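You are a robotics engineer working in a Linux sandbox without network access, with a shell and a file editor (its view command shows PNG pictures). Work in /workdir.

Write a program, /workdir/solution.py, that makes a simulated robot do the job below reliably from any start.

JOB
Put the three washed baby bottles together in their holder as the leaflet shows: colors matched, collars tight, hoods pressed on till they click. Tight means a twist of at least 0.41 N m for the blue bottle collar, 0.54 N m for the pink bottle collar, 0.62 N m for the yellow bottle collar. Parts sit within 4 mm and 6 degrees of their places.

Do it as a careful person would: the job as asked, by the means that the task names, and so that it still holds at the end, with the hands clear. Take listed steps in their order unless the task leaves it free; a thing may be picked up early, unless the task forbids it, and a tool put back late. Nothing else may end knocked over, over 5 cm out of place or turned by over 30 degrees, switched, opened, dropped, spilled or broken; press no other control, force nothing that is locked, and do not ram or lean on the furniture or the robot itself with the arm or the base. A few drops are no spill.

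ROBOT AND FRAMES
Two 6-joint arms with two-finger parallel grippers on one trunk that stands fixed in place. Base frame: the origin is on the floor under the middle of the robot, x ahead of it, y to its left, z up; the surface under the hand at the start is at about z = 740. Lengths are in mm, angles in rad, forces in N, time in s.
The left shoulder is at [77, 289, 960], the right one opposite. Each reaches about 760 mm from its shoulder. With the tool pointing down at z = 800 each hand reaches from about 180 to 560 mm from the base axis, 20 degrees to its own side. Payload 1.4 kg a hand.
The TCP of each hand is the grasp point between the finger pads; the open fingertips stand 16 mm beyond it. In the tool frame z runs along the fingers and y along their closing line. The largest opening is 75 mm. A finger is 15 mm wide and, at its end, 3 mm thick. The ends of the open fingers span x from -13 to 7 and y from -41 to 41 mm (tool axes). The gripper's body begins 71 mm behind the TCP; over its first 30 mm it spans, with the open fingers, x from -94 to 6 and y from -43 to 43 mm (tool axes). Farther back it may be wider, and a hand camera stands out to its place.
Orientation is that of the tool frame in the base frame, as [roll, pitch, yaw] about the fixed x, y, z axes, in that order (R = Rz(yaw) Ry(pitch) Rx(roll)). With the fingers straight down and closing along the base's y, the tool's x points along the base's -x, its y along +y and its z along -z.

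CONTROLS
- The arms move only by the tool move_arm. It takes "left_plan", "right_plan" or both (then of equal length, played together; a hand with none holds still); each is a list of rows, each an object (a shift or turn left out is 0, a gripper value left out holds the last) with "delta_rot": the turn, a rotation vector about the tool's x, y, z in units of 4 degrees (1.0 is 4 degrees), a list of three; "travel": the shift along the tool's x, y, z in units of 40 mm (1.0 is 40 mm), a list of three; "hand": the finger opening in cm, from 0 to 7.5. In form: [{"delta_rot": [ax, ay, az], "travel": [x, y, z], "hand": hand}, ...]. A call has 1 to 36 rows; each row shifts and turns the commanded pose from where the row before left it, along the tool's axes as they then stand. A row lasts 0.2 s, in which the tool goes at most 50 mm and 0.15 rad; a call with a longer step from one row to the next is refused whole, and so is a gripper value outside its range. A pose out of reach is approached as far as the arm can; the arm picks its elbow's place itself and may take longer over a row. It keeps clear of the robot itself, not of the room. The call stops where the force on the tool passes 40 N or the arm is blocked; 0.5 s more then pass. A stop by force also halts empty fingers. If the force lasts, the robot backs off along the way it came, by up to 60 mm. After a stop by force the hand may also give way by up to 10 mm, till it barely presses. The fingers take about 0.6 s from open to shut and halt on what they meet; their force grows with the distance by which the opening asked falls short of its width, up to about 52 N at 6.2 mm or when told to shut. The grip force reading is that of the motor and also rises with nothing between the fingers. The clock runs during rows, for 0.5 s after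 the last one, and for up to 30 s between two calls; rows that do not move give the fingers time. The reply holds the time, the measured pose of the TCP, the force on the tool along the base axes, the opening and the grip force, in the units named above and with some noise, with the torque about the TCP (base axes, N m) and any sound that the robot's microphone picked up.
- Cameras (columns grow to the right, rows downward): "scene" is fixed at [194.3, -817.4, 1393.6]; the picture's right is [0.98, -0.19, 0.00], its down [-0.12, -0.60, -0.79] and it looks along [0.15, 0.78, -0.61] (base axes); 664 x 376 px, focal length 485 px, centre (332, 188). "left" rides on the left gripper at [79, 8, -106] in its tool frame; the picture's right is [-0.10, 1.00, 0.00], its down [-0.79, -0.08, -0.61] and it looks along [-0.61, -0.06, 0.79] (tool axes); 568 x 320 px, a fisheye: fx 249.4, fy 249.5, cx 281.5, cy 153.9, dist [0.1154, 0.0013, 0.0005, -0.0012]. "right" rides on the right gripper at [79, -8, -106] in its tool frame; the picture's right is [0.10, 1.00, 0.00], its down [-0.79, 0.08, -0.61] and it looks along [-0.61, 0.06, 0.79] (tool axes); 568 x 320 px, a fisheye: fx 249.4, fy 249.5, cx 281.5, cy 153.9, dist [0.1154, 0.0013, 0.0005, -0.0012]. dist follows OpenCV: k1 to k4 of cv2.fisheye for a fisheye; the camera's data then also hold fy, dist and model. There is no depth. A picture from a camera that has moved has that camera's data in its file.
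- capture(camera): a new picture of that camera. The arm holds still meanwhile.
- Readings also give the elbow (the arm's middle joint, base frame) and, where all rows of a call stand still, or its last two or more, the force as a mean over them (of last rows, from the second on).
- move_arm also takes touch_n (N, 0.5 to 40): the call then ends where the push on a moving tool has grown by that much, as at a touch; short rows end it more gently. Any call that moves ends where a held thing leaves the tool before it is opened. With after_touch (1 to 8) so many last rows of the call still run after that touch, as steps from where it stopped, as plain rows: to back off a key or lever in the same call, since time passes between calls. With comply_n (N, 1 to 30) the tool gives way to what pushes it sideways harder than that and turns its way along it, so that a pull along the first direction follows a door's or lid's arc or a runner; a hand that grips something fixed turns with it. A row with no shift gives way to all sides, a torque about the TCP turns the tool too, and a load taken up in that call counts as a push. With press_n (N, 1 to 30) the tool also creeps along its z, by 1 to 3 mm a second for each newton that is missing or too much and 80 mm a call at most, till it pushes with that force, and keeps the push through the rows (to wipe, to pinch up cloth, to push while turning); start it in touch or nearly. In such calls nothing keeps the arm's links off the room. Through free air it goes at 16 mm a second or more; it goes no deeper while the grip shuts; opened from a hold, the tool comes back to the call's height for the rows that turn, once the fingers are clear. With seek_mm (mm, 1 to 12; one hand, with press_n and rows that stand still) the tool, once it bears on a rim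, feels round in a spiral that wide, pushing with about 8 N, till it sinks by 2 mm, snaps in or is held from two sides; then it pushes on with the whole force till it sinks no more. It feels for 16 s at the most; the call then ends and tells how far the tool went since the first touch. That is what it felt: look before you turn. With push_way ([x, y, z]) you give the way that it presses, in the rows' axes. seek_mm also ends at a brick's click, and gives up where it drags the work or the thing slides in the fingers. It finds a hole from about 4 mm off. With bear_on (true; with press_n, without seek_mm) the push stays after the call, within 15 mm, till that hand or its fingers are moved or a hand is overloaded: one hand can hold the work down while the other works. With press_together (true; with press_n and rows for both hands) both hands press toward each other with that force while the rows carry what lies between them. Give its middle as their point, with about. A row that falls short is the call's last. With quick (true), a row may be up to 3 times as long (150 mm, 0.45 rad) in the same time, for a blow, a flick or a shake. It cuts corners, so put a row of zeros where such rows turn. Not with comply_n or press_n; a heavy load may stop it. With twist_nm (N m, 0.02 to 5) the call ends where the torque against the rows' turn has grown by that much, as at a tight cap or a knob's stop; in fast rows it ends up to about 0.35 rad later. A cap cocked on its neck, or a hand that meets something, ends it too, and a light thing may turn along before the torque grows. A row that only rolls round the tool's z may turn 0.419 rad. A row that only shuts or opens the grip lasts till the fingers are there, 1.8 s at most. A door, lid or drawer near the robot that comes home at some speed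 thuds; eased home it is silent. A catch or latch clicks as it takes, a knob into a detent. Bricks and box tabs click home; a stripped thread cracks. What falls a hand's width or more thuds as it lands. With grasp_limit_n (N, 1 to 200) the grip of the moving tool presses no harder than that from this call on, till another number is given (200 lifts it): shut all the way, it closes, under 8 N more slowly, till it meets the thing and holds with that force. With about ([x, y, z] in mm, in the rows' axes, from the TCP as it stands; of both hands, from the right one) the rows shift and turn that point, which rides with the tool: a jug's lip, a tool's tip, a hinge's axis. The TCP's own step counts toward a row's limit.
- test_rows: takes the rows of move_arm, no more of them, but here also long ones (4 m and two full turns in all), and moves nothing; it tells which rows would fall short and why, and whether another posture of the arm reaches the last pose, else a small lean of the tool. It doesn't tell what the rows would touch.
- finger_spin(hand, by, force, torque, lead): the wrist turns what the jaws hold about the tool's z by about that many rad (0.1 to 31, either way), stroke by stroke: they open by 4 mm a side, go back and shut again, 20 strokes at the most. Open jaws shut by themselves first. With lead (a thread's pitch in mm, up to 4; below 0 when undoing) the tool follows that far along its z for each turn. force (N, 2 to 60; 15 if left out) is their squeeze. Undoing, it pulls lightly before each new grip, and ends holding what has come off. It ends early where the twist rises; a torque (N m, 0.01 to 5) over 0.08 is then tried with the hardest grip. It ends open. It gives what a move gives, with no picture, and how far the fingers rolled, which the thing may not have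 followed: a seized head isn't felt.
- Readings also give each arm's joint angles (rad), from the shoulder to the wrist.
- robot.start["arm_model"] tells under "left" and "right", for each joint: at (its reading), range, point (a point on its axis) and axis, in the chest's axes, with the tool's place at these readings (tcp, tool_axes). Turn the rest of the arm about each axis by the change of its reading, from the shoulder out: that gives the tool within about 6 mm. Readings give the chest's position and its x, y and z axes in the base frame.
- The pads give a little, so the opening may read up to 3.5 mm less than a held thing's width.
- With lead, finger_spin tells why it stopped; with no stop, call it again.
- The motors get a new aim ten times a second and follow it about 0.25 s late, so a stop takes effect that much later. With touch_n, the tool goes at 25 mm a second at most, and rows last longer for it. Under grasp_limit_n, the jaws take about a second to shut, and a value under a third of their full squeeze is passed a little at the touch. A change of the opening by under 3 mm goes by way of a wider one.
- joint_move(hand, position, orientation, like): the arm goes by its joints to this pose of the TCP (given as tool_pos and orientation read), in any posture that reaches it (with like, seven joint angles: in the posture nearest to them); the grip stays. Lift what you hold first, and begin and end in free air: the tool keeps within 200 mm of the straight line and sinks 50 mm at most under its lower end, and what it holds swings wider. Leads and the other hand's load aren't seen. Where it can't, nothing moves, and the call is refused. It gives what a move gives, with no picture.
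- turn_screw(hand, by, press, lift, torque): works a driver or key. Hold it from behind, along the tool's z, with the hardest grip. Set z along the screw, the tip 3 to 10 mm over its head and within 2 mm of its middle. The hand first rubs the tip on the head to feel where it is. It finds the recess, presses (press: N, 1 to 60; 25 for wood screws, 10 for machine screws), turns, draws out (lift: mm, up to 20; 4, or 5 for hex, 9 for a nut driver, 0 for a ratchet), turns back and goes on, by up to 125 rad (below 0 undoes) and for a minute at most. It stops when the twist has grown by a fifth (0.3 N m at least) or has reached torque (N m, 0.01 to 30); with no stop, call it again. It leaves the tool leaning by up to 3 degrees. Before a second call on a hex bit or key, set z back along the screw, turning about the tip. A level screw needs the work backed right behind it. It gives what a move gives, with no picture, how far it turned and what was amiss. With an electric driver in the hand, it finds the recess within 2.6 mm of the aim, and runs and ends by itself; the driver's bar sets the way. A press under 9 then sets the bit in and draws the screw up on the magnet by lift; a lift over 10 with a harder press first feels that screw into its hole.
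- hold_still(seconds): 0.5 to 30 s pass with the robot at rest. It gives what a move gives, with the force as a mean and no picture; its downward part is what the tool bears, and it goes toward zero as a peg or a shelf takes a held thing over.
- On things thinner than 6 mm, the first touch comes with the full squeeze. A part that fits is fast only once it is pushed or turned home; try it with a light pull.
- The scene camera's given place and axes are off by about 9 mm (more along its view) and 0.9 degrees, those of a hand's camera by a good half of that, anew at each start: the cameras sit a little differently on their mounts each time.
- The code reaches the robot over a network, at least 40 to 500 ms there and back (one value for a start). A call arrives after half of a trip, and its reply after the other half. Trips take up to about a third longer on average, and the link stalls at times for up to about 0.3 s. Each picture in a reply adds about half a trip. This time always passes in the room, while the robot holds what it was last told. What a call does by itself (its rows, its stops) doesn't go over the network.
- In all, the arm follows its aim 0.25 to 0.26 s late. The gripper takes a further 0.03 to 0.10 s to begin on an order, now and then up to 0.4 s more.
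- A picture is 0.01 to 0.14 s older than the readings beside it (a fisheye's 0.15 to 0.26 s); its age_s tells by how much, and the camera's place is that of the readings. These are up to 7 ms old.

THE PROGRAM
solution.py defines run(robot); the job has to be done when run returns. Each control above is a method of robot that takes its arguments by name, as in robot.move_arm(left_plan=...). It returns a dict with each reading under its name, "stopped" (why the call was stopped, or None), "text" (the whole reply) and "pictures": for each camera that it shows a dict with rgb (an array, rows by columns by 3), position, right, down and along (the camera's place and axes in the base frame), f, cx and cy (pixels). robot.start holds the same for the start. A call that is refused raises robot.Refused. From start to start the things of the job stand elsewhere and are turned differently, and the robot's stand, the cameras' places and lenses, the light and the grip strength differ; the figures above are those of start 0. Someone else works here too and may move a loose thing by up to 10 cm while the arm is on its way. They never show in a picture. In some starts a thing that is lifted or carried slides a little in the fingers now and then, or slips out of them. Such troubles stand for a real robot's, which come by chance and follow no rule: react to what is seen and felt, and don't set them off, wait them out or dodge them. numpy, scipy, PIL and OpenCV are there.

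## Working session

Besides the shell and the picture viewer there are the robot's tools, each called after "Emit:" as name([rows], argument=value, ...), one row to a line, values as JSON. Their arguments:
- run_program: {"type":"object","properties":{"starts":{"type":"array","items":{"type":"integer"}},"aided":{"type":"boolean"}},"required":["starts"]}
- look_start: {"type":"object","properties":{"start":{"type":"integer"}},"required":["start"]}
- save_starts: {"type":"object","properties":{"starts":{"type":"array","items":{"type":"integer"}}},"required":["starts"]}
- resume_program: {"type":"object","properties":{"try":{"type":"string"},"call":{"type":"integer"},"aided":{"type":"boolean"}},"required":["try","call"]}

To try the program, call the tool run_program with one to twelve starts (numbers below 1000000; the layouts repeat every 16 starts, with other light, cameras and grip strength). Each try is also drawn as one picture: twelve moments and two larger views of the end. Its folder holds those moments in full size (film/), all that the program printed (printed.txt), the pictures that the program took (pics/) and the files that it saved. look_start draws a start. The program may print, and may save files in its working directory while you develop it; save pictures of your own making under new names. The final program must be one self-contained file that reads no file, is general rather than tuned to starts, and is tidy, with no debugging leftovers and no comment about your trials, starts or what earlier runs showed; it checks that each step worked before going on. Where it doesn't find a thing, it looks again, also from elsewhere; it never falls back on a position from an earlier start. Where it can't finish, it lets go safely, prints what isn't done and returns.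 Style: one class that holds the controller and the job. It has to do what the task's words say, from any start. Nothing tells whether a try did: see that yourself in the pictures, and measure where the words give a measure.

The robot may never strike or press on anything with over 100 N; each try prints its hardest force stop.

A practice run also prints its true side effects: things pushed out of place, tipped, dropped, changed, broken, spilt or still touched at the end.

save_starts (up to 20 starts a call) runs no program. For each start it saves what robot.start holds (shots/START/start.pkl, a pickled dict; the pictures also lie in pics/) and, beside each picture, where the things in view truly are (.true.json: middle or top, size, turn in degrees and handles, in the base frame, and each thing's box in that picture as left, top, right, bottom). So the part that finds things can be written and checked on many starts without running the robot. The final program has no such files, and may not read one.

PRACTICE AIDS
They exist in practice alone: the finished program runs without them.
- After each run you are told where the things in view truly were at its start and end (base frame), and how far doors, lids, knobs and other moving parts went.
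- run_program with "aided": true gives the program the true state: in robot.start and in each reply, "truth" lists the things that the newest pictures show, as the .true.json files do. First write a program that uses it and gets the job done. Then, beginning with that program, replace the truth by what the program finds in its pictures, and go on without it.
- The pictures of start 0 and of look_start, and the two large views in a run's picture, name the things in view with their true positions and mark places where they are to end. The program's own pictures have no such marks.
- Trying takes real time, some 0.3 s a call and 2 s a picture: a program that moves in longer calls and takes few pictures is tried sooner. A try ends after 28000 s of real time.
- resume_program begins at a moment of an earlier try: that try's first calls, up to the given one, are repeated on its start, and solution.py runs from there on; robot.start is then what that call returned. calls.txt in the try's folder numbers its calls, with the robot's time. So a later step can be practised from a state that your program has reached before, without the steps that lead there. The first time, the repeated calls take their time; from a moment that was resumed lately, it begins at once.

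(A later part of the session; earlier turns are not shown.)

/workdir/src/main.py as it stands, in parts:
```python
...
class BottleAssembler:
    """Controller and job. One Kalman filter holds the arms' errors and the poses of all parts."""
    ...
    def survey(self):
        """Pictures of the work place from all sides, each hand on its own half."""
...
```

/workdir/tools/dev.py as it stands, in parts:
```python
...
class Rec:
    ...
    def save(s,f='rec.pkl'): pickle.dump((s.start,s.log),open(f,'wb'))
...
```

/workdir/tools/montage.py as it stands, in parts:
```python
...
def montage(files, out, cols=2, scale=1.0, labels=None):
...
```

```bash
cd /workdir; cat src/e_parts.py src/f_search.py; cat tools/evalsearch.py tools/build.py tools/dev.py solution.py
```

```text
    # ---------------------------------------------------------------- parts

    @staticmethod
    def make_shape(kind):
        table = np.array(PROFILES[kind], float)
        corners = table[:, :2]
        sides = np.roll(corners, -1, 0) - corners
        normals = unit(sides[:, ::-1] * [1, -1])
        solid = np.zeros((480, 160), np.uint8)
        cv2.fillPoly(solid, [np.int32((corners + [0, 1]) * 64)], 1, shift=4)
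        return SimpleNamespace(
            corners=corners, sides=sides, normals=normals, lined=table[:, 2] > 0, solid=solid.astype(bool),
            convex=(np.roll(normals, 1, 0) * sides).sum(1) < 0, radius=corners[:, 0].max(), height=corners[:, 1].max())

    def add_part(self, kind, colour, pose, spread, parent=None):
        """A part whose pose is given in its parent's frame: another part, an arm's tool, or the table's."""
        part = SimpleNamespace(kind=kind, colour=colour, shape=self.shapes.get(kind), parent=parent, local=pose,
                               unknowns=self.add_unknowns(np.zeros(6), spread))
        if part.shape:
            self.parts.append(part)
        return part

    def locate(self, thing, view=None):
        """The pose of a part or a tool, and how its shift and turn depend on the unknowns."""
        if thing is None:
            return np.eye(4), np.zeros((6, len(self.mean)))
        if hasattr(thing, "mount"):
            return self.true_tool(view.postures[thing.name] if view else self.posture(thing))
        base, slope = self.locate(thing.parent, view)
        pose = base @ displaced(thing.local, self.mean[thing.unknowns])
        slope = carry(pose[:3, 3] - base[:3, 3]) @ slope
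        slope[:, thing.unknowns] += both(base[:3, :3])
        return pose, slope

    def pose(self, thing, view=None):
        return self.locate(thing, view)[0]

    def attach(self, part, parent):
        """Lets the part ride with another parent from where it is now."""
        (pose, slope), (base, base_slope) = self.locate(part), self.locate(parent)
        slope = both(base[:3, :3].T) @ (slope - carry(pose[:3, 3] - base[:3, 3]) @ base_slope)
        shared = slope @ self.cov
        shared[:, part.unknowns] = shared @ slope.T
        self.cov[part.unknowns], self.cov[:, part.unknowns] = shared, shared.T
        self.mean[part.unknowns] = 0
        part.parent, part.local = parent, inv(base) @ pose

    def loosen(self, part, spread):
        """Allows for a shift and turn of the part, along its parent's axes, that nothing has measured."""
        self.cov[part.unknowns, part.unknowns] += np.square(spread)

    def put(self, part, parent, pose, spread):
        """Forgets what was known of the part's pose."""
        self.cov[part.unknowns], self.cov[:, part.unknowns], self.mean[part.unknowns] = 0, 0, 0
        part.parent, part.local = parent, pose
        self.loosen(part, spread)

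    # ---------------------------------------------------------------- outlines

    @staticmethod
    def behind_solid(shape, eye, points):
        """Which points a round solid hides from eye, all in the solid's frame."""
        ways = unit(eye - points)
        nearest = ((EZ * shape.height / 2 - points) * ways).sum(1)
        size = np.hypot(shape.radius, shape.height / 2)
        along = np.maximum(nearest - size, 0)[:, None] + np.r_[0.7:8:0.7, 8:2 * size:2]
        probes = points[:, None] + ways[:, None] * along[..., None]
        rows = np.clip(probes[..., 2] * 4 + 4.5, 0, 479).astype(int)
        return shape.solid[rows, np.minimum(np.hypot(probes[..., 0], probes[..., 1]) * 4 + 0.5, 159).astype(int)].any(1)

    def outline(self, shape, eye, spacing):
        """Points of the edges that a round solid shows to eye, and their directions, in its own frame."""
        (radii, heights), (outward, upward) = shape.corners.T, shape.normals.T
        distance, rise = np.hypot(eye[0], eye[1]), upward * (eye[2] - heights) - outward * radii
        counts = (2 * np.pi * radii / spacing).astype(int)
        corner = np.repeat(np.arange(len(counts)), counts)
        around = np.concatenate([(np.arange(count) + 0.5) * 2 * np.pi / max(count, 1) for count in counts])
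        ahead, before = (outward[k] * distance * np.cos(around) + rise[k] > 0 for k in (corner, corner - 1))
        shown = (ahead ^ before) & shape.convex[corner] | ahead & before & shape.lined[corner]
        corner, around = corner[shown], around[shown]
        rows = [np.c_[shape.corners[corner], around, np.zeros((len(corner), 2)),
                      unit(shape.normals[corner] + shape.normals[corner - 1])]]
        for k in np.nonzero(outward * distance > abs(rise))[0]:
            cosine = -rise[k] / (outward[k] * distance)
            count = int(norm(shape.sides[k]) / spacing * np.sqrt(1 - cosine ** 2) + 0.7)
            rows += [np.r_[shape.corners[k] + shape.sides[k] * (i + 0.5) / count, way * np.arccos(cosine),
                           unit(shape.sides[k]), shape.normals[k]][None] for i in range(count) for way in (1, -1)]
        rows = np.vstack(rows)
        around = rows[:, 2] + np.arctan2(eye[1], eye[0])
        spokes = np.c_[np.cos(around), np.sin(around), 0 * around]
        points, ways, normals = (spokes * rows[:, [k]] + EZ * rows[:, [k + 1]] for k in (0, 3, 5))
        ways += np.cross(EZ, spokes) * (norm(ways, axis=1, keepdims=True) == 0)
        seen = ~self.behind_solid(shape, eye, points + 0.35 * normals)
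        return points[seen], ways[seen]

    def in_sight(self, view, camera, points, ignore=()):
        """Which points lie in the picture with no hand and no other part before them."""
        eye = camera[:3, 3]
        seen = self.inside(view, self.project(view, camera, points)) & ~self.behind_hands(view, eye, points)
        middle = points.mean(0)
        size = norm(points - middle, axis=1).max()
        for part in self.parts:
            if seen.any() and all(part is not each for each in ignore):
                pose = self.pose(part, view)
                centre = apply(pose, EZ * part.shape.height / 2) - eye
                nearest = np.clip(centre @ (middle - eye) / norm(middle - eye) ** 2, 0, 1) * (middle - eye)
                if norm(centre - nearest) < size + np.hypot(part.shape.radius, part.shape.height / 2):
                    to_part = inv(pose)
                    seen &= ~self.behind_solid(part.shape, apply(to_part, eye), apply(to_part, points))
        return seen

    def expected_edges(self, view, shape, pose, ignore):
        """The outline in the picture: pixels, their normals, and how they move with the part's shift and turn."""
        camera = self.camera(view)
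        eye = apply(inv(pose), camera[:3, 3])
        pixel = norm(eye - EZ * shape.height / 2) / view.focal[0]
        if not self.inside(view, self.project(view, camera, apply(pose, EZ * shape.height / 2)), -shape.height / pixel):
            return None
        points, ways = self.outline(shape, eye, max(2.0, 2.5 * pixel))
        points, ways = apply(pose, points), ways @ pose[:3, :3].T
        seen = self.in_sight(view, camera, points, ignore)
        if seen.sum() < 10:
            return None
        points, pixels = points[seen], self.project(view, camera, points[seen])
        by_shift = np.stack([self.project(view, camera, points + 0.1 * axis) - pixels for axis in np.eye(3)], -1) * 10
        normals = unit(np.einsum("nij,nj->ni", by_shift, ways[seen]))[:, ::-1] * [1, -1]
        across = np.einsum("ni,nij->nj", normals, by_shift)
        return SimpleNamespace(view=view, pixels=pixels, normals=normals, by_shift=by_shift, pixel=pixel,
                               slope=np.c_[across, np.cross(points - pose[:3, 3], across)], share=seen.mean())

    def find_edges(self, edges, reach):
        """Notes how far off, along each normal, the picture has an edge, and how clear it is."""
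        steps = np.arange(-reach - 2, reach + 2.1, 0.5)
        lines = edges.pixels[:, None] + edges.normals[:, None] * steps[:, None]
        sideways = (edges.normals[:, ::-1] * [1, -1])[:, None]
        colours = sum(self.sample(edges.view.image, lines + k * sideways) for k in (-1, 0, 1)) / 3
        change = norm(gaussian_filter1d(colours, 1.2, axis=1, order=1) @ OPPONENTS, axis=2)
        change /= np.sqrt(colours.mean((1, 2)) + 0.02)[:, None]
        peaks = np.zeros_like(change)
        peaks[:, 4:-4] = change[:, 4:-4] * (change[:, 4:-4] >= np.maximum(change[:, 3:-5], change[:, 5:-3]))
        best = np.clip((np.sqrt(peaks) * np.exp(-0.5 * (steps / reach) ** 2)).argmax(1), 1, len(steps) - 2)
        low, top, high = (change[np.arange(len(best)), best + k] for k in (-1, 0, 1))
        edges.offsets = steps[best] + 0.25 * (low - high) / np.minimum(low - 2 * top + high, -1e-6)
        edges.clarity = np.minimum(peaks[np.arange(len(best)), best] / 0.02, 1)

    def agreement(self, edges, shifts):
        """For each shift of the part, how many outline points lie on an edge of their direction."""
        x, y = edges.normals.T
        pixels = edges.pixels + (shifts @ edges.by_shift.reshape(-1, 3).T).reshape(len(shifts), -1, 2)
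        return self.sample(edges.view.grain, pixels).reshape(len(shifts), -1) @ np.c_[x * x - y * y, 2 * x * y].ravel()

    def fit(self, views, shape, pose, cov, ignore=()):
        """The shift and turn, likely under cov, that lays a part's outline on the pictures' edges."""
        def expect(twist):
            found = (self.expected_edges(view, shape, displaced(pose, twist), ignore) for view in views)
            return [edges for edges in found if edges]

        outlines = expect(np.zeros(6))
        if not outlines:
            return None
        variances, axes = np.linalg.eigh(cov[:3, :3])
        step = max(1.3 * np.median([edges.pixel for edges in outlines]), np.prod(np.sqrt(variances)) ** (1 / 3) / 3)
        counts = np.minimum(2.5 * np.sqrt(variances) // step, 12)
        grid = np.array(list(product(*(np.arange(-count, count + 1) for count in counts)))) * step
        score = sum(self.agreement(edges, grid @ axes.T) for edges in outlines)
        score = score / sum(len(edges.pixels) for edges in outlines) - 0.008 * (grid ** 2 / variances).sum(1)
        twist = cov[:, :3] @ inv(cov[:3, :3]) @ axes @ grid[score.argmax()]
        for reach in (4, 3, 2):
            outlines = expect(twist)
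            if not outlines:
                return None
            for edges in outlines:
                self.find_edges(edges, reach)
                edges.offsets += edges.slope @ twist
            for _ in range(5):
                for edges in outlines:
                    edges.miss = edges.offsets - edges.slope @ twist
                    edges.trust = edges.clarity / (1 + (edges.miss * 4 / reach) ** 2) / (0.6 + len(edges.miss) / 100)
                twist = np.linalg.solve(inv(cov) + sum(e.slope.T * e.trust @ e.slope for e in outlines),
                                        sum(e.slope.T @ (e.trust * e.offsets) for e in outlines))
        for edges in outlines:
            edges.match = self.agreement(edges, (twist - twist)[None, :3])[0] / len(edges.pixels)
        match = np.average([edges.match for edges in outlines], weights=[len(edges.pixels) for edges in outlines])
        return SimpleNamespace(twist=twist, pose=displaced(pose, twist), outlines=outlines, match=match)

    def relative(self, view, part):
        """The part's pose, and how it depends on the unknowns as seen from the view's camera."""
        (pose, slope), (camera, camera_slope) = self.locate(part, view), self.true_camera(view.posture)
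        return pose, slope - carry(pose[:3, 3] - camera[:3, 3]) @ camera_slope, pose[:3, 3] - camera[:3, 3]

    def sight(self, view, part, least=0.35):
        """Looks for the part near its expected place and learns from it; False if it isn't there."""
        pose, slope, ray = self.relative(view, part)
        cov = slope @ self.cov @ slope.T + np.diag(np.square([0.7, 0.7, 0.7, 0.004, 0.004, 0.004]))
        found = self.fit([view], part.shape, pose, cov, [part])
        if not found or found.match < least:
            return False
        edges = found.outlines[0]
        root = np.linalg.cholesky(edges.slope.T * edges.trust @ edges.slope + 1e-6 * np.eye(6)).T
        blur = np.diag(np.square([0.1 + 0.15 * edges.pixel] * 3 + [0.01] * 3))
        blur[:3, :3] += np.outer(ray, ray) * (0.005 + 0.2 * edges.pixel / part.shape.radius) ** 2
        centred = carry(-pose[:3, 2] * part.shape.height / 2)
        blur = centred @ blur @ centred.T
        self.learn(root @ slope, np.linalg.solve(root.T, edges.slope.T @ (edges.trust * edges.offsets)),
                   np.eye(6) + root @ blur @ root.T)
        return found

    # ---------------------------------------------------------------- finding things

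    def unmasked(self, view):
        """A picture that is 1 where no hand is in the way."""
        if not hasattr(view, "mask"):
            height, width = view.image.shape[:2]
            pixels = np.stack(np.meshgrid(np.arange(2, width, 4), np.arange(2, height, 4)), -1)
            camera = self.camera(view)
            points = apply(camera, 300 * self.rays(view, pixels.reshape(-1, 2)))
            free = ~self.behind_hands(view, camera[:3, 3], points, margin=4).reshape(pixels.shape[:2])
            view.mask = cv2.resize(np.float32(free), (width, height))
            view.mask[[0, -1]] = view.mask[:, [0, -1]] = 0
        return view.mask

    @staticmethod
    def likeness(colours, kind, colour):
        """From 0 to 1, how much an array of pixels has the part's colour."""
        hue, saturation, value = np.moveaxis(cv2.cvtColor(colours, cv2.COLOR_RGB2HSV), -1, 0)
        off = (hue - HUES[colour] + 180) % 360 - 180
        return (np.exp(-(off / 18) ** 4) * np.interp(saturation, LOOKS[kind][:2], [0, 1])
                * np.interp(value, [0.06, 0.14], [0, 1]))

    @staticmethod
    def floor_grid(area, step):
        x, y = np.meshgrid(*(np.arange(low, high, step) for low, high in area.T), indexing="ij")
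        return np.dstack([x, y, np.full_like(x, TABLE)])

    @staticmethod
    def peaks(score, count, apart):
        """Indices of the highest local peaks of a map."""
        tops = np.argwhere(score >= cv2.dilate(np.float32(score), np.ones((apart, apart), np.uint8)) - 1e-7)
        return [tuple(top) for top in tops[np.argsort(-score[tuple(tops.T)])[:count]]]

    def colour_votes(self, views, kind, colour, feet):
        """For a grid of places of an upright part, the share of the pictures that show its colour there."""
        votes, voters = np.zeros(feet.shape[:2]), np.full(feet.shape[:2], 0.3)
        radius, height = LOOKS[kind][2]
        for view in views:
            camera = self.camera(view)
            toward = camera[:3, 3] - feet
            pixels = self.project(view, camera, feet + radius * unit(toward * [1, 1, 0]) + height * EZ)
            weight = self.sample(self.unmasked(view), pixels) * np.minimum(1, (350 / norm(toward, axis=2)) ** 2)
            votes += weight * self.likeness(self.sample(view.image, pixels), kind, colour)
            voters += weight
        return np.float32(votes / voters)

    def best_views(self, views, point, count=5):
        def merit(view):
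            camera = self.camera(view)
            pixels = self.project(view, camera, point + 15 * np.vstack([np.eye(3), -np.eye(3)]))
            return self.sample(self.unmasked(view), pixels[None]).mean() ** 2 / norm(point - camera[:3, 3])
        return sorted(views, key=merit, reverse=True)[:count]

    def crowded(self, kind, pose, ignore):
        """Whether a known part already fills this place."""
        shape = self.shapes[kind]
        middle = apply(pose, EZ * shape.height / 2)
        return any(norm((apply(self.pose(part), EZ * part.shape.height / 2) - middle)[:2])
                   < 0.7 * (shape.radius + part.shape.radius)
                   for part in self.parts if part.parent is None and all(part is not each for each in ignore))

    def search(self, views, kind, colour, area=WORK_AREA, ignore=()):
        """Fits of upright parts of this kind and colour in the pictures, the best first."""
        feet = self.floor_grid(area, 4.0) + LOOKS[kind][3] * EZ
        votes = self.colour_votes(views, kind, colour, feet)
        score = cv2.GaussianBlur(votes, (0, 0), 1.5) - cv2.GaussianBlur(votes, (0, 0), 8)
        found = []
        for top in self.peaks(score, 8 if colour not in COLOURS else 4, 9):
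            pose = frame(np.eye(3), feet[top])
            if score[top] < 0.1 or self.crowded(kind, pose, ignore):
                continue
            spread = [6, 6, 1.5 if self.parts else 5, 0.003, 0.003, 0.003]
            fit = self.fit(self.best_views(views, apply(pose, EZ * LOOKS[kind][2][1])), self.shapes[kind], pose,
                           np.diag(np.square(spread)), ignore)
            if fit:
                fit.colour = self.colour_votes(views, kind, colour, fit.pose[None, None, :3, 3])[0, 0]
                fit.merit = fit.match * min(1, fit.colour / 0.5)
                found.append(fit)
        return sorted(found, key=lambda fit: -fit.merit)

    def search_holder(self, views, area=WORK_AREA, ignore=()):
        """The pose of the holder, found as three rims in a row, with its x to the robot's left; or None."""
        step, cup = 2.0, self.shapes["cup"]
        rims = self.floor_grid(area, step) + (cup.height - 1) * EZ
        grain, voters = np.zeros((*rims.shape[:2], 2)), np.full(rims.shape[:2], 0.5)
        for view in views:
            camera = self.camera(view)
            pixels = self.project(view, camera, rims)
            weight = self.sample(self.unmasked(view), pixels) * np.minimum(
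                1, (300 / norm(rims - camera[:3, 3], axis=2)) ** 3)
            grain += weight[..., None] * self.grain(self.sample(view.image, pixels))
            voters += weight
        across, down = np.meshgrid(*[np.arange(-18, 19) * step] * 2)
        ring = (abs(np.hypot(across, down) - 29) < 3) * (across + 1j * down) ** 2 / (across ** 2 + down ** 2 + 1e-9)
        rings = sum(cv2.filter2D(np.float32(grain[..., k] / voters), -1, part / abs(ring).sum())
                    for k, part in enumerate((ring.real, ring.imag)))
        headings = np.arange(0, np.pi, 0.025)
        rows = np.array([rings + sum(
            cv2.warpAffine(rings, np.c_[np.eye(2), way * CUP_PITCH / step * np.array([np.sin(heading), np.cos(heading)])],
                           rings.shape[::-1]) for way in (1, -1)) for heading in headings])
        top = self.peaks(rows.max(0), 1, 3)[0]
        pose = frame(rot(headings[rows[:, top[0], top[1]].argmax()] * EZ), [*rims[top][:2], TABLE])
        cups = [pose @ frame(np.eye(3), way * CUP_PITCH * EX) for way in (1, 0, -1)]
        fits = [self.fit(self.best_views(views, each[:3, 3]), cup, each,
                         np.diag(np.square([3, 3, 1, 0.003, 0.003, 0.003])), ignore) for each in cups]
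        return pose if np.median([fit.match if fit else 0 for fit in fits]) > 0.4 else None

import sys; sys.path.insert(0,'/workdir/tools')
from dev import *
from main import *
from fit import things
for s in (0,2,6,7,9,12):
    a,V=pickle.load(open(f'/tmp/cal{s}.pkl','rb')); TH=things(s); t=time.process_time(); print('start',s)
    for kind,cols in (('hood',COLOURS),('collar',COLOURS),('bottle',COLOURS),('nipple',['amber']),('vent',['green'])):
        line=kind+': '
        for c in cols:
            F=a.search(V,kind,c); n=3//len(cols); tr=np.array([p for k,p,nm in TH if k==kind and (n==3 or c in nm)])
            line+=' '.join(('[%.2f %.2f]' if norm((tr-f.pose[:3,3])[:,:2],axis=1).min()<22 else '%.2f,%.2f')%(f.match,f.colour) for f in F)+' | '
            for f in F[:n]:
                q=a.add_part(kind,c,frame(np.eye(3),[*f.pose[:2,3],TABLE+LOOKS[kind][3]]),[3,3,.3,.002,.002,.002])
                for e in f.outlines: a.sight(e.view,q)
        print('  ',line)
    t1=time.process_time(); H=a.search_holder(V); print('   holder',None if H is None else (H[:3,3],np.degrees(rotvec(H[:3,:3])[2])),[p for k,p,n in TH if k=='cup'][1],'cpu',t1-t,time.process_time()-t1)
import re,os
D='/workdir/src/'
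def build():
    s=open(D+'a_head.py').read()
    for tag,f in(('#CONSTANTS\n','a_const.py'),('#HELPERS\n','a_help.py')):
        s=s.replace(tag,open(D+f).read() if os.path.exists(D+f) else '')
    s=s.rstrip('\n')+'\n\n\n'+open(D+'a_init.py').read()
    for f in sorted(os.listdir(D)):
        if re.match(r'[b-z]_.*\.py$',f): s+=open(D+f).read()
    s=s.rstrip('\n')+'\n\n\ndef run(robot):\n    BottleAssembler(robot).run()\n'
    open(D+'main.py','w').write(s); return s
if __name__=='__main__': print(len(build().split('\n')),'lines')
"""dev harness: recording / replaying robots"""
import sys; sys.path[:0]=['/workdir/tools','/workdir/src']
import pickle, time, numpy as np
np.set_printoptions(precision=2,suppress=True,linewidth=190)
class Rec:
    def __init__(s,robot): s.r=robot; s.start=robot.start; s.Refused=robot.Refused; s.log=[]; s.truth=robot.start.get('truth')
    def __getattr__(s,n):
        def f(**k):
            t=time.time(); r=getattr(s.r,n)(**k); s.log.append((n,k,r,time.time()-t))
            if r.get('truth'): s.truth=r['truth']
            return r
        return f
    def save(s,f='rec.pkl'): pickle.dump((s.start,s.log),open(f,'wb'))
class Replay:
    class Refused(Exception): pass
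    class End(BaseException): pass
    def __init__(s,d,i=0): s.start,s.all=pickle.load(open(d+'/rec.pkl','rb')); s.log=s.all[:i]; s.truth=s.start.get('truth')
    def __getattr__(s,n):
        def f(**k):
            if len(s.log)>=len(s.all): raise s.End('log ended')
            e=s.all[len(s.log)]
            if e[0]!=n: raise s.End('call %d: %s, recorded %s'%(len(s.log),n,e[0]))
            s.log.append(e)
            if e[2].get('truth'): s.truth=e[2]['truth']
            return e[2]
        return f
import sys; sys.path.insert(0,'/workdir/tools')
from dev import *
from main import *
def run(robot):
    R=Rec(robot); a=BottleAssembler(R); t=time.time()
    try:
        a.survey(); R.save(); out=[]
        for h,p,tilt in(('right',[600,-150,930],.7),('left',[330,200,930],.4)):
            arm=a.arms[h]; G=hand_pose(p,-.3*arm.side,tilt)
            for d in ([0,0,0],[0,0,0],[2,3,0],[0,0,0],[0,0,-8],[0,0,-5],[0,0,-5],[0,0,-5],[0,-2,0],[0,0,0]):
                G=shifted(G,d); a.move(arm,G,step=6 if out and out[-1][0]==h else 40); out.append((h,G[:3,3]-a.tool(arm)[:3,3]))
        pickle.dump(out,open('settle.pkl','wb'))
    finally: print(time.time()-t)
```

```bash
cd /workdir; cat tools/cal.py tools/evalfit.py tools/montage.py; sed -n 1,200p tools/lib.py; grep -n "def things" -A25 tools/fit.py; ls /tmp/*.pkl; cat runs/015_start0/*.py 2>/dev/null | head -100; ls runs/015_start0 runs/014_start0
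```

```text
import sys; sys.path.insert(0,'/workdir/tools')
from dev import *
from main import *
for s in (0,2,6,7,9,12):
    R=Replay(f'/workdir/runs/020_start{s}'); a=BottleAssembler(R); V=a.survey(); t=time.process_time(); a.calibrate(V); print(s,'cpu',time.process_time()-t)
    sd=np.sqrt(np.diag(a.cov)); k=np.r_[1,1,1,[57.3]*21,1,1,1,[57.3]*3]
    for arm in a.arms.values():
        m=a.mean[arm.errors]*k; print('  base',m[:6],'off',m[6:12],'sag',m[13:17],'play',m[18:24],'mount',m[24:])
    print('  sd',sd[arm.errors]*k); print('  jitter rms',np.sqrt(np.mean([a.mean[v.posture.jitter]**2 for v in V],0))*57.3)
    a.robot=None; pickle.dump((a,V),open(f'/tmp/cal{s}.pkl','wb'))
import sys; sys.path.insert(0,'/workdir/tools')
from dev import *
from main import *
from fit import things
from montage import montage
def align(A,B):
    a,b=A[:,:2]-A[:,:2].mean(0),B[:,:2]-B[:,:2].mean(0); t=np.arctan2((a[:,0]*b[:,1]-a[:,1]*b[:,0]).sum(),(a*b).sum()); R=rot(t*EZ)
    return frame(R,np.r_[B[:,:2].mean(0)-R[:2,:2]@A[:,:2].mean(0),0])
def draw(a,v,parts=None,sc=2):
    im=cv2.resize(np.uint8(v.image[...,::-1]*255),None,fx=sc,fy=sc,interpolation=cv2.INTER_CUBIC)
    for p in parts or a.parts:
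        e=a.expected_edges(v,p.shape,a.pose(p,v),[p])
        if e:
            for u in (e.pixels+.5)*sc-.5: cv2.circle(im,(int(u[0]*8),int(u[1]*8)),5,(0,0,255),-1,cv2.LINE_AA,3)
    return im[::-1,::-1].copy()
if __name__=='__main__':
  for s in (0,2,6,7,9,12):
    a,V=pickle.load(open(f'/tmp/cal{s}.pkl','rb')); TH=things(s); t=time.process_time(); off=np.zeros(3); M={}; P=[]; offs=[]
    for k,p,n in sorted(TH,key=lambda t:['collar','hood','nipple','vent','bottle','cup'].index(t[0])):
        f=a.fit(V,a.shapes[k],frame(np.eye(3),p+off),np.diag(np.square([8,8,4 if P else 6,.003,.003,.003])))
        G=f.pose[:3,3].copy(); offs.append((G-p)*[1,1,0]); off=np.median(offs,0); G[2]=p[2]
        q=a.add_part(k,n,frame(np.eye(3),G),[3,3,.3 if k!='vent' else 2,.002,.002,.002]); q.true=p; P.append(q)
        for e in sorted(f.outlines,key=lambda e:-e.match):
            r=a.sight(e.view,q,-1)
            if r: M.setdefault(k,[]).append(r.match)
    A=np.array([a.pose(q)[:3,3] for q in P]); B=np.array([q.true for q in P]); X=align(A,B); E=apply(X,A)-B
    print(s,'cpu %.1f'%(time.process_time()-t),'gauge',X[:2,3],'rms',np.sqrt((E**2).mean(0)),'max',abs(E).max(0),{k:np.percentile(m,[5,50]) for k,m in M.items()}, 'vent z',E[9:12,2])
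    pickle.dump((a,V),open(f'/tmp/fit{s}.pkl','wb'))
    if s==2: montage([draw(a,V[i]) for i in (3,9,13,12)],'view/a.png',2,.8,list('abcd'))
import sys, cv2, numpy as np
def montage(files, out, cols=2, scale=1.0, labels=None):
    ims=[cv2.imread(f) if isinstance(f,str) else f for f in files]
    ims=[cv2.resize(i,None,fx=scale,fy=scale,interpolation=cv2.INTER_CUBIC) for i in ims]
    h=max(i.shape[0] for i in ims); w=max(i.shape[1] for i in ims)
    rows=(len(ims)+cols-1)//cols
    M=np.zeros((rows*h,cols*w,3),np.uint8)
    for k,i in enumerate(ims):
        r,c=divmod(k,cols); M[r*h:r*h+i.shape[0],c*w:c*w+i.shape[1]]=i
        l=labels[k] if labels else (files[k][-28:] if isinstance(files[k],str) else str(k))
        cv2.putText(M,l,(c*w+3,r*h+12),0,0.4,(0,255,255),1)
    cv2.imwrite(out,M)
if __name__=='__main__':
    montage(sys.argv[4:],sys.argv[1],int(sys.argv[2]),float(sys.argv[3]))
import numpy as np, pickle, json, cv2, time
from scipy.spatial.transform import Rotation as Rot
np.set_printoptions(precision=2,suppress=True,linewidth=170)
def rv(v): return Rot.from_rotvec(v).as_matrix()
def lg(R): return Rot.from_matrix(R).as_rotvec()
def T(R,p):
    M=np.eye(4); M[:3,:3]=R; M[:3,3]=p; return M
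inv=np.linalg.inv
def unit(v): v=np.asarray(v,float); return v/np.linalg.norm(v,axis=-1,keepdims=True)
def pose(r,h): return T(Rot.from_euler('xyz',r[h+'_orientation']).as_matrix(),r[h+'_tool_pos'])
def down(p,yaw=0,tilt=0):
    return T(rv([0,0,yaw])@rv([0,-tilt,0])@np.diag([-1.,1,-1]),p)
def campose(p):
    U,_,V=np.linalg.svd(np.array([p['right'],p['down'],p['along']]).T)
    return T(U@V,p['position'])
J=[0,1,3,4,5,6]
class Arm:
    def __init__(s,start,h):
        m=start['arm_model'][h]; c=np.array(start['chest position'])
        s.at=np.array(m['at'])[J]; s.rng=np.array(m['range'])[J]; s.pt=np.array(m['point'])[J]+c; s.ax=unit(np.array(m['axis'])[J])
        U,_,V=np.linalg.svd(np.array(m['tool_axes']).T); s.M=T(U@V,np.array(m['tcp'])+c)
    def fk(s,q,full=False):
        A=np.eye(4); P=[];X=[]
        for i in range(6):
            P.append(A[:3,:3]@s.pt[i]+A[:3,3]); X.append(A[:3,:3]@s.ax[i])
            R=rv(s.ax[i]*(q[i]-s.at[i])); A=A@T(R,s.pt[i]-R@s.pt[i])
        return (A@s.M,np.array(P),np.array(X)) if full else A@s.M
    def ik(s,G,q=None):
        q=np.array(s.at if q is None else q,float)
        for it in range(40):
            M,P,X=s.fk(q,True)
            e=np.r_[G[:3,3]-M[:3,3],200*lg(G[:3,:3]@M[:3,:3].T)]
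            if np.linalg.norm(e)<.05: return q
            Jm=np.vstack([np.cross(X,M[:3,3]-P).T,200*X.T])
            d=np.linalg.solve(Jm.T@Jm+10*np.eye(6),Jm.T@e); d*=min(1,.4/abs(d).max())
            q=np.clip(q+d,s.rng[:,0]+.05,s.rng[:,1]-.05)
        return None
def project(pic,C,P):
    X=(np.asarray(P,float)-C[:3,3])@C[:3,:3]
    if 'dist' in pic:
        r=np.hypot(X[...,0],X[...,1])+1e-9; t=np.arctan2(r,X[...,2]); k=pic['dist']; t2=t*t
        d=t*(1+t2*(k[0]+t2*(k[1]+t2*(k[2]+t2*k[3]))))/r
        return np.stack([pic['cx']+pic['f']*d*X[...,0],pic['cy']+pic['fy']*d*X[...,1]],-1)
    return np.stack([pic['cx']+pic['f']*X[...,0]/X[...,2],pic['cy']+pic['f']*X[...,1]/X[...,2]],-1)
def rays(pic,uv):
    uv=np.asarray(uv,float); x=(uv[...,0]-pic['cx'])/pic['f']; y=(uv[...,1]-pic['cy'])/pic.get('fy',pic['f'])
    if 'dist' not in pic: return unit(np.stack([x,y,np.ones_like(x)],-1))
    d=np.hypot(x,y)+1e-9; k=pic['dist']; t=d.copy()
    for _ in range(8):
        t2=t*t; t=t-(t*(1+t2*(k[0]+t2*(k[1]+t2*(k[2]+t2*k[3]))))-d)/(1+t2*(3*k[0]+t2*(5*k[1]+t2*(7*k[2]+9*t2*k[3]))))
    return np.stack([np.sin(t)*x/d,np.sin(t)*y/d,np.cos(t)],-1)
class Bot:
    def __init__(s,robot):
        s.robot=robot; s.r=robot.start; s.log=[('start',{},robot.start)]
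        s.cmd={h:pose(s.r,h) for h in('left','right')}; s.shots=[]
    def call(s,name,**k):
        r=getattr(s.robot,name)(**k); s.log.append((name,k,r))
        if 'left_tool_pos' in r: s.r=r
        return r
    def rows(s,A,B,step=40,turn=.13,n=1):
        w=lg(A[:3,:3].T@B[:3,:3]); d=B[:3,3]-A[:3,3]
        n=int(max(n,np.ceil(np.linalg.norm(d)/step),np.ceil(np.linalg.norm(w)/turn)))
        return [{'delta_rot':list(np.degrees(w/n)/4),'travel':list((A[:3,:3]@rv(w*i/n)).T@d/n/40)} for i in range(n)]
    def go(s,h,*goals,step=40,turn=.13,rest=1,**k):
        rows=[]
        for G in goals: rows+=s.rows(s.cmd[h],G,step,turn); s.cmd[h]=G.copy()
        rows+=[{'travel':[0,0,0]}]*rest
        while rows:
            r=s.call('move_arm',**{h+'_plan':rows[:36]},**k); rows=rows[36:]
            if r['stopped']: print('stopped',r['stopped']); s.cmd[h]=pose(r,h); break
        return r
    def hand(s,h,w,n=1,**k): return s.call('move_arm',**{h+'_plan':[{'hand':w/10}]*n},**k)
    def shot(s,c,tag=''):
        r=s.call('capture',camera=c); p=r['pictures'][c]
        p=dict(p,cam=c,read={k:v for k,v in s.r.items() if k not in('pictures','text','truth','arm_model')},truth=r.get('truth'),tag=tag,cmd=s.cmd.get(c))
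        s.shots.append(p); return p
    def save(s): pickle.dump(dict(start=s.robot.start,shots=s.shots,log=[(n,k,{a:b for a,b in r.items() if a!='pictures'}) for n,k,r in s.log]),open('log.pkl','wb'))
def truth(s):
    D={}
    for c in ['scene','left','right']:
        for t in json.load(open(f'/workdir/shots/{s}/pics/000_{c}.true.json'))['things']: D[(t['name'],tuple(t['centre']))]=t
    return [D[k] for k in sorted(D)]
X6=lambda x:T(rv(np.asarray(x[3:])/100),x[:3])
def tau(a,q):
    M,P,X=a.fk(q,True)
    coms=[(1,(P[1]+P[2])/2,1.2),(2,(P[2]+P[3])/2,.9),(3,(P[3]+P[4])/2,.45),(4,P[5],.4),(5,(M@[-43,0,-90,1])[:3],.6)]
    return np.array([sum(np.cross(c-P[j],[0,0,-9.81*m])@X[j] for k,c,m in coms if k>=j)/1000 for j in range(6)])
class CalBot(Bot):
    def __init__(s,robot,no):
        Bot.__init__(s,robot); st=pickle.load(open(f'/workdir/shots/{no}/start.pkl','rb')); s.no=no
        c=pickle.load(open(f'/workdir/runs/004_start{no}/cal.pkl','rb')); x=[c[h][0] for h in('left','right')]; s.B={h:c[h][1] for h in c}
        s.A={h:Arm(st,h) for h in('left','right')}; s.y=dict(zip(s.A,x)); s.bl={h:np.zeros(6) for h in s.A}
        s.Mt={h:inv(pose(st,h))@campose(st['pictures'][h])@X6(s.y[h][:6]) for h in s.A}
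    def q(s,h): return np.array(s.r[h+'_joint angles'])[J]
    def call(s,name,**k):
        q0={h:s.q(h) for h in s.A}; r=Bot.call(s,name,**k)
        for h in s.A: s.bl[h]=np.clip(s.bl[h]+(s.q(h)-q0[h])/.004,-1,1)
        return r
    def dq(s,h,q): y=s.y[h]; return (y[6:12]+y[12:18]*tau(s.A[h],q)+y[18:24]*s.bl[h])/100
    def true(s,h):
        q=s.q(h); return s.B[h]@s.A[h].fk(q+s.dq(h,q))@inv(s.A[h].fk(q))@pose(s.r,h)
    def read(s,h,G):
        q=s.A[h].ik(inv(s.B[h])@G,s.q(h))
        if q is None: raise RuntimeError('out of reach %s'%G)
        return s.A[h].fk(q-s.dq(h,q))
    def to(s,h,*G,fine=0,**k):
        r=s.go(h,*[s.read(h,g) for g in G],**k)
        for i in range(fine):
            M=s.true(h); d=G[-1][:3,3]-M[:3,3]; w=lg(G[-1][:3,:3]@M[:3,:3].T)
            if np.linalg.norm(d)<.6: break
            C=s.cmd[h]; r=s.go(h,T(rv(w*.6)@C[:3,:3],C[:3,3]+d*.8))
        return r
    def shot(s,c,tag=''):
        p=Bot.shot(s,c,tag)
        if c!='scene': p['tool']=s.true(c); p['C']=p['tool']@s.Mt[c]
        return p
    def say(s,h,tag=''):
        r=s.r; M=s.true(h)
        extra=[l for l in r['text'].split('\n') if not l.startswith(('left_','right_','chest','time_s','truth','right joints','left joints'))]
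        print('%-14s'%tag,'#%d'%len(s.log),M[:3,3].round(1),'F',r[h+'_contact_force'],'M',r[h+'_moment'],'w',r[h+'_gripper_width'],r[h+'_finger_force'],extra)
    def az(s,h,p): return np.arctan2(p[1]-(300 if h=='left' else -300),p[0]-60)
def zoom(p,P,half=45,n=460,rings=(),axis=None,C=None,gain=1.0):
    """virtual view looking at P, world-up is up"""
    C=p['C'] if C is None else C; P=np.array(P,float); z=unit(P-C[:3,3]); x=unit(np.cross(z,[0,0,1])); y=np.cross(z,x); D=np.linalg.norm(P-C[:3,3])
    g=(np.arange(n)-n/2+.5)/n*2*half; W=P+g[None,:,None]*x+g[:,None,None]*y
    uv=project(p,C,W).astype(np.float32); im=cv2.remap(np.ascontiguousarray(p['rgb'][...,::-1]),uv[...,0],uv[...,1],cv2.INTER_CUBIC)
    im=np.clip(im*gain,0,255).astype(np.uint8)
    def pr(X):
        Y=X-C[:3,3]; return np.stack([Y@x,Y@y],-1)/(Y@z)[...,None]*D/(2*half)*n+n/2-.5
    a=np.linspace(0,2*np.pi,48,endpoint=False)
    for c,r in rings:
        for u in pr(np.array(c)+r*np.stack([np.cos(a),np.sin(a),0*a],-1)): cv2.circle(im,(int(u[0]*8),int(u[1]*8)),6,(0,0,255),-1,cv2.LINE_AA,3)
    return im

def recal(D,no):
    class R: start=D['start']
    b=CalBot(R,no); it=iter(D['shots'])
    for n,k,r in D['log'][1:]:
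        setattr(R,n,lambda **kw:r); b.call(n)
        if n=='capture':
            p=next(it)
            if p['cam']!='scene': p['tool']=b.true(p['cam']); p['C']=p['tool']@b.Mt[p['cam']]; p['tools']={h:b.true(h) for h in b.A}
    return b
def tr(b,*keys,cam='scene'):
    p=b.shot(cam)
    for t in p['truth'] or []:
        if any(k in t['name'] for k in keys): print('      true:',t['name'],t['centre'],'yaw',t['yaw'],'tilt',t['tilt'],t['foot_top_z'],{k:v for k,v in t.items() if k not in('name','centre','yaw','tilt','foot_top_z','box','size')})
def up(G,d): G=G.copy(); G[2,3]+=d; return G
def spin(G,c,a):
    R=rv([0,0,a]); c=np.array([c[0],c[1],0.]); return T(R,c-R@c)@G
Z=[{'travel':[0,0,0]}]
class Dev(CalBot):
    def thing(s,name,near=None,h=None):
        for cam in ([h] if h else [])+['scene']:
            p=s.shot(cam,name); L=[t for t in p['truth'] or [] if name in t['name']]
            if near is not None: L=[t for t in L if np.linalg.norm(np.array(t['centre'][:len(near)])-near)<60]; L.sort(key=lambda t:np.linalg.norm(np.array(t['centre'][:len(near)])-near))
            if L: break
        t=L[0]; print('      true:',t['name'],t['centre'],'yaw',t['yaw'],'tilt',t['tilt'],t['foot_top_z']); return t
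    def over(s,h,G,z=930,**k):
        M=s.true(h); s.to(h,up(M,max(0,z-M[2,3])),up(G,max(0,z-G[2,3])),G,**k)
    def pick(s,h,name,p,z,w,tilt,yaw=0,lift=90,**k):
        t=s.thing(name,p); p=t['centre'][:2]
        G=down([*p,z],s.az(h,p)+yaw,tilt); s.hand(h,w); s.over(h,up(G,30),fine=2)
        s.to(h,G,step=10,fine=4); s.say(h,name); s.shot(h,name); s.hand(h,0,**k); s.say(h,'shut'); s.shot(h,name)
        s.to(h,up(G,lift),step=15); s.say(h,'lift')
    def hover(s,h,name,c,foot,z,tilt,yaw=0):
        G=down([*c,z],s.az(h,c)+yaw,tilt); s.over(h,G,z=z+15,fine=3)
        t=s.thing(name,s.true(h)[:3,3],h); M=s.true(h)
        G[:3,3]=M[:3,3]+np.r_[c,foot]-np.r_[t['centre'][:2],t['foot_top_z'][0]]
        return G
def state(b,cam,col='yellow'):
    p=b.shot(cam); D={x['name']:x for x in p['truth']}; C=D.get(col+' bottle collar'); B=D.get(col+' baby bottle'); H=D.get('bottle holder',{})
    if C is None or B is None: print('      not seen'); return C
    print('      collar',C['centre'],C['foot_top_z'],C['yaw'],'bottle',B['centre'],B['yaw'],B['tilt'],'rel',(C['yaw']-B['yaw'])%360,'holder',H.get('centre'),H.get('yaw')); return C
KP=np.array([80,80,80,10,10,10.])
def loaded(b,h,K,W):
    A=b.A[h]; q=b.q(h); M,P,X=A.fk(q,True); Jm=np.vstack([np.cross(X,M[:3,3]-P).T/1000,X.T])
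    qc=A.ik(K,q); return A.fk(qc+Jm.T@np.array(W,float)/KP)
75:def things(no):
76-    out=[]
77-    for t in truth(no):
78-        k=[k for k in('collar','hood','baby','vent','nipple','holder') if k in t['name']][0]; p=np.array([*t['centre'][:2],t['foot_top_z'][0]])
79-        if k=='holder':
80-            a=np.radians(t['yaw']); out+=[('cup',p+j*88*np.array([np.cos(a),np.sin(a),0]),'cup') for j in(-1,0,1)]
81-        else: out.append(('bottle' if k=='baby' else k,p,t['name']))
82-    return out
/tmp/cal0.pkl
/tmp/cal12.pkl
/tmp/cal2.pkl
/tmp/cal6.pkl
/tmp/cal7.pkl
/tmp/cal9.pkl
/tmp/fit0.pkl
/tmp/fit12.pkl
/tmp/fit2.pkl
/tmp/fit6.pkl
/tmp/fit7.pkl
/tmp/fit9.pkl
import sys; sys.path.insert(0,'/workdir/tools')
from lib import *
def run(robot):
    b=Dev(robot,0); h='right'; o='left'; t=.5; N='yellow bottle hood'
    def both(a,w):
        k={}
        for x,s in((h,-1),(o,1)):
            G=spin(b.cmd[x],w,s*a); k[x+'_plan']=b.rows(b.cmd[x],G,n=3)+Z*2; b.cmd[x]=G
        r=b.call('move_arm',**k); print(a,'Mz',r[h+'_moment'][2],r[o+'_moment'][2],[l for l in r['text'].split('\n') if not l.startswith(('left','right','chest','time_s','truth'))]); state(b,o)
        return (r[h+'_moment'][2]-r[o+'_moment'][2])/2
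    try:
        C=state(b,h); c=np.array(C['centre'][:2])
        G=down([*c,C['foot_top_z'][0]+13],b.az(h,c),t); b.to(h,G,fine=3,turn=.14); b.hand(h,0); G=b.true(h)
        b.to(h,up(G,60),step=10)
        w=[370,0]; b.to(h,up(G,130),down([*w,997],1.3,t),fine=3); b.say(h,'centre'); C=state(b,h); w=np.array(C['centre'][:2])
        b.to(o,down([w[0]-30,w[1]+110,960],-1.3,1.3),fine=1)
        b.to(o,down([*w,935],-1.3,1.3),step=15,fine=3); b.hand(o,0); state(b,o)
        while both(.04,w)<1.15: pass
        for i in range(4): b.call('hold_still',seconds=2); both(0,w)
        for i in range(12): both(-.04,w)
        for i in range(14):
            if both(.04,w)>1.15: break
        while both(-.04,w)>.2: pass
        b.hand(o,75); b.to(o,down([w[0]-60,w[1]+130,960],-1.1,1.3),down([300,300,1000],0,.5))
        b.to(h,up(G,130),up(G,45),fine=3); B=b.thing('yellow baby',c,h); G[:2,3]+=c-B['centre'][:2]
        b.to(h,up(G,36),fine=3); b.thing('yellow baby',c,h); b.to(h,G,step=6); b.say(h,'down'); state(b,h); b.go(h,up(b.cmd[h],-5)); b.hand(h,65); b.go(h,up(b.cmd[h],70)); C=state(b,h); c=np.array(C['centre'][:2])
        b.pick(h,N,[359,-77],762,70,t)
        G=b.hover(h,N,c,853,935,t)
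        for d in (45,20,10): b.to(h,up(G,d),step=10,fine=3); b.say(h,'at %d'%d); b.thing(N,c,h)
        b.to(h,up(G,3),step=3); b.say(h,'at 3'); b.thing(N,c,h); K=b.cmd[h].copy()
        for F in (5,10,15,20,25,30,35):
            r=b.go(h,loaded(b,h,K,[0,0,-F,0,0,0]),step=5,rest=3); b.say(h,'F %d'%F); b.thing(N,c,h)
            if 'click' in r['text']: break
        b.go(h,K,step=8); b.say(h,'unload'); b.hand(h,65); b.go(h,up(b.cmd[h],70)); b.thing(N,c,h); state(b,h)
    finally: b.save()
runs/014_start0:
calls.txt
film
film.png
log.pkl
pics
printed.txt
solution.py

runs/015_start0:
calls.txt
film
film.png
log.pkl
pics
printed.txt
solution.py
```

View /workdir/start0/pics/000_scene.png

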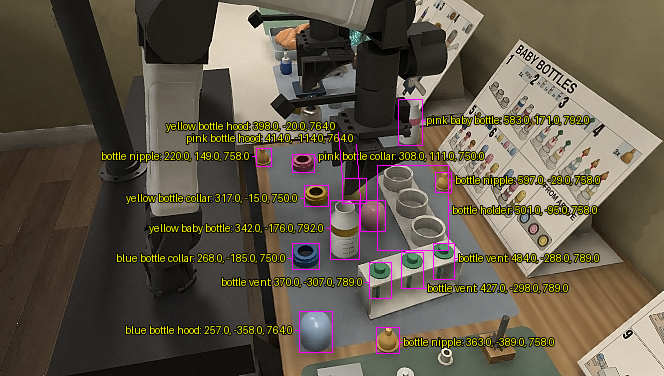

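```bash
cd /workdir; python tools/build.py; cat > /tmp/v.py <<'E'
import sys; sys.path.insert(0,'/workdir/tools')
from dev import *
from main import *
from montage import montage
a,V=pickle.load(open('/tmp/cal2.pkl','rb'))
montage([np.uint8(v.image[::-1,::-1,::-1]*255) for v in V],'view/a.png',4,.7,[str(i) for i in range(20)])
E
python /tmp/v.py
```

```text
817 lines
```

View /workdir/view/a.png

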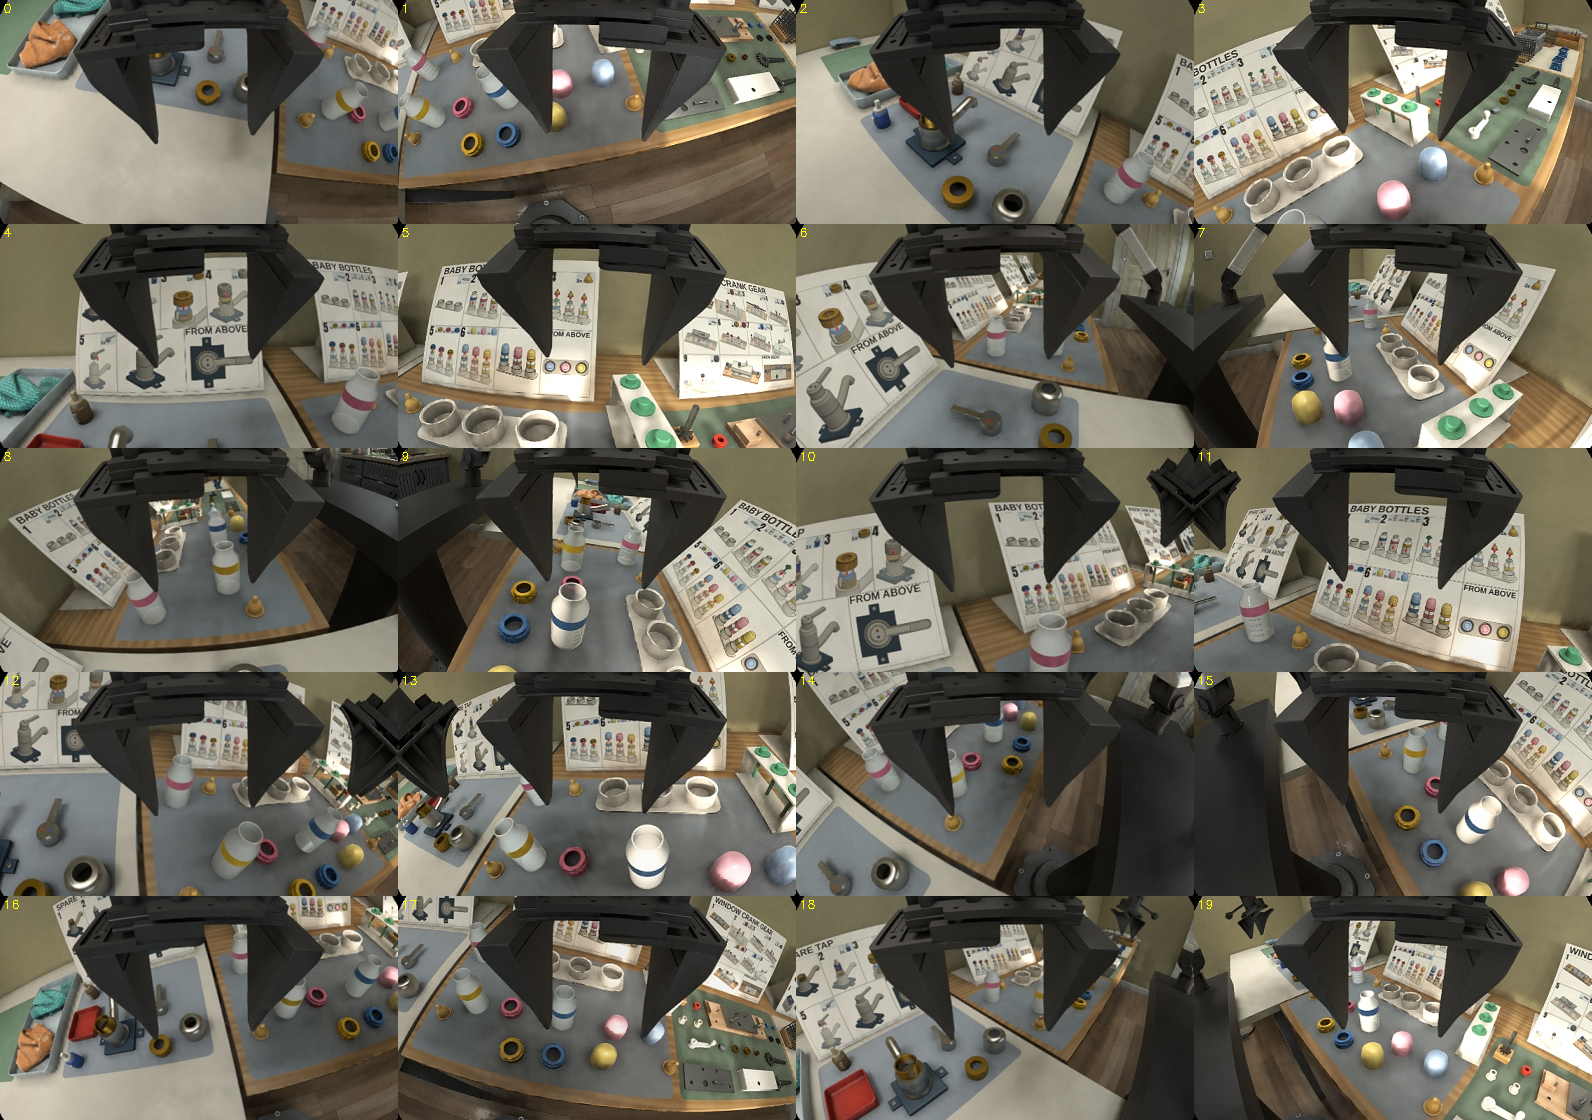

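```bash
cd /workdir; cat > solution.py <<'E'
import sys; sys.path.insert(0,'/workdir/tools')
from dev import *
from main import *
def run(robot):
    R=Rec(robot); a=BottleAssembler(R)
    a.survey(); R.save()
E
```

```text
(no output)
```

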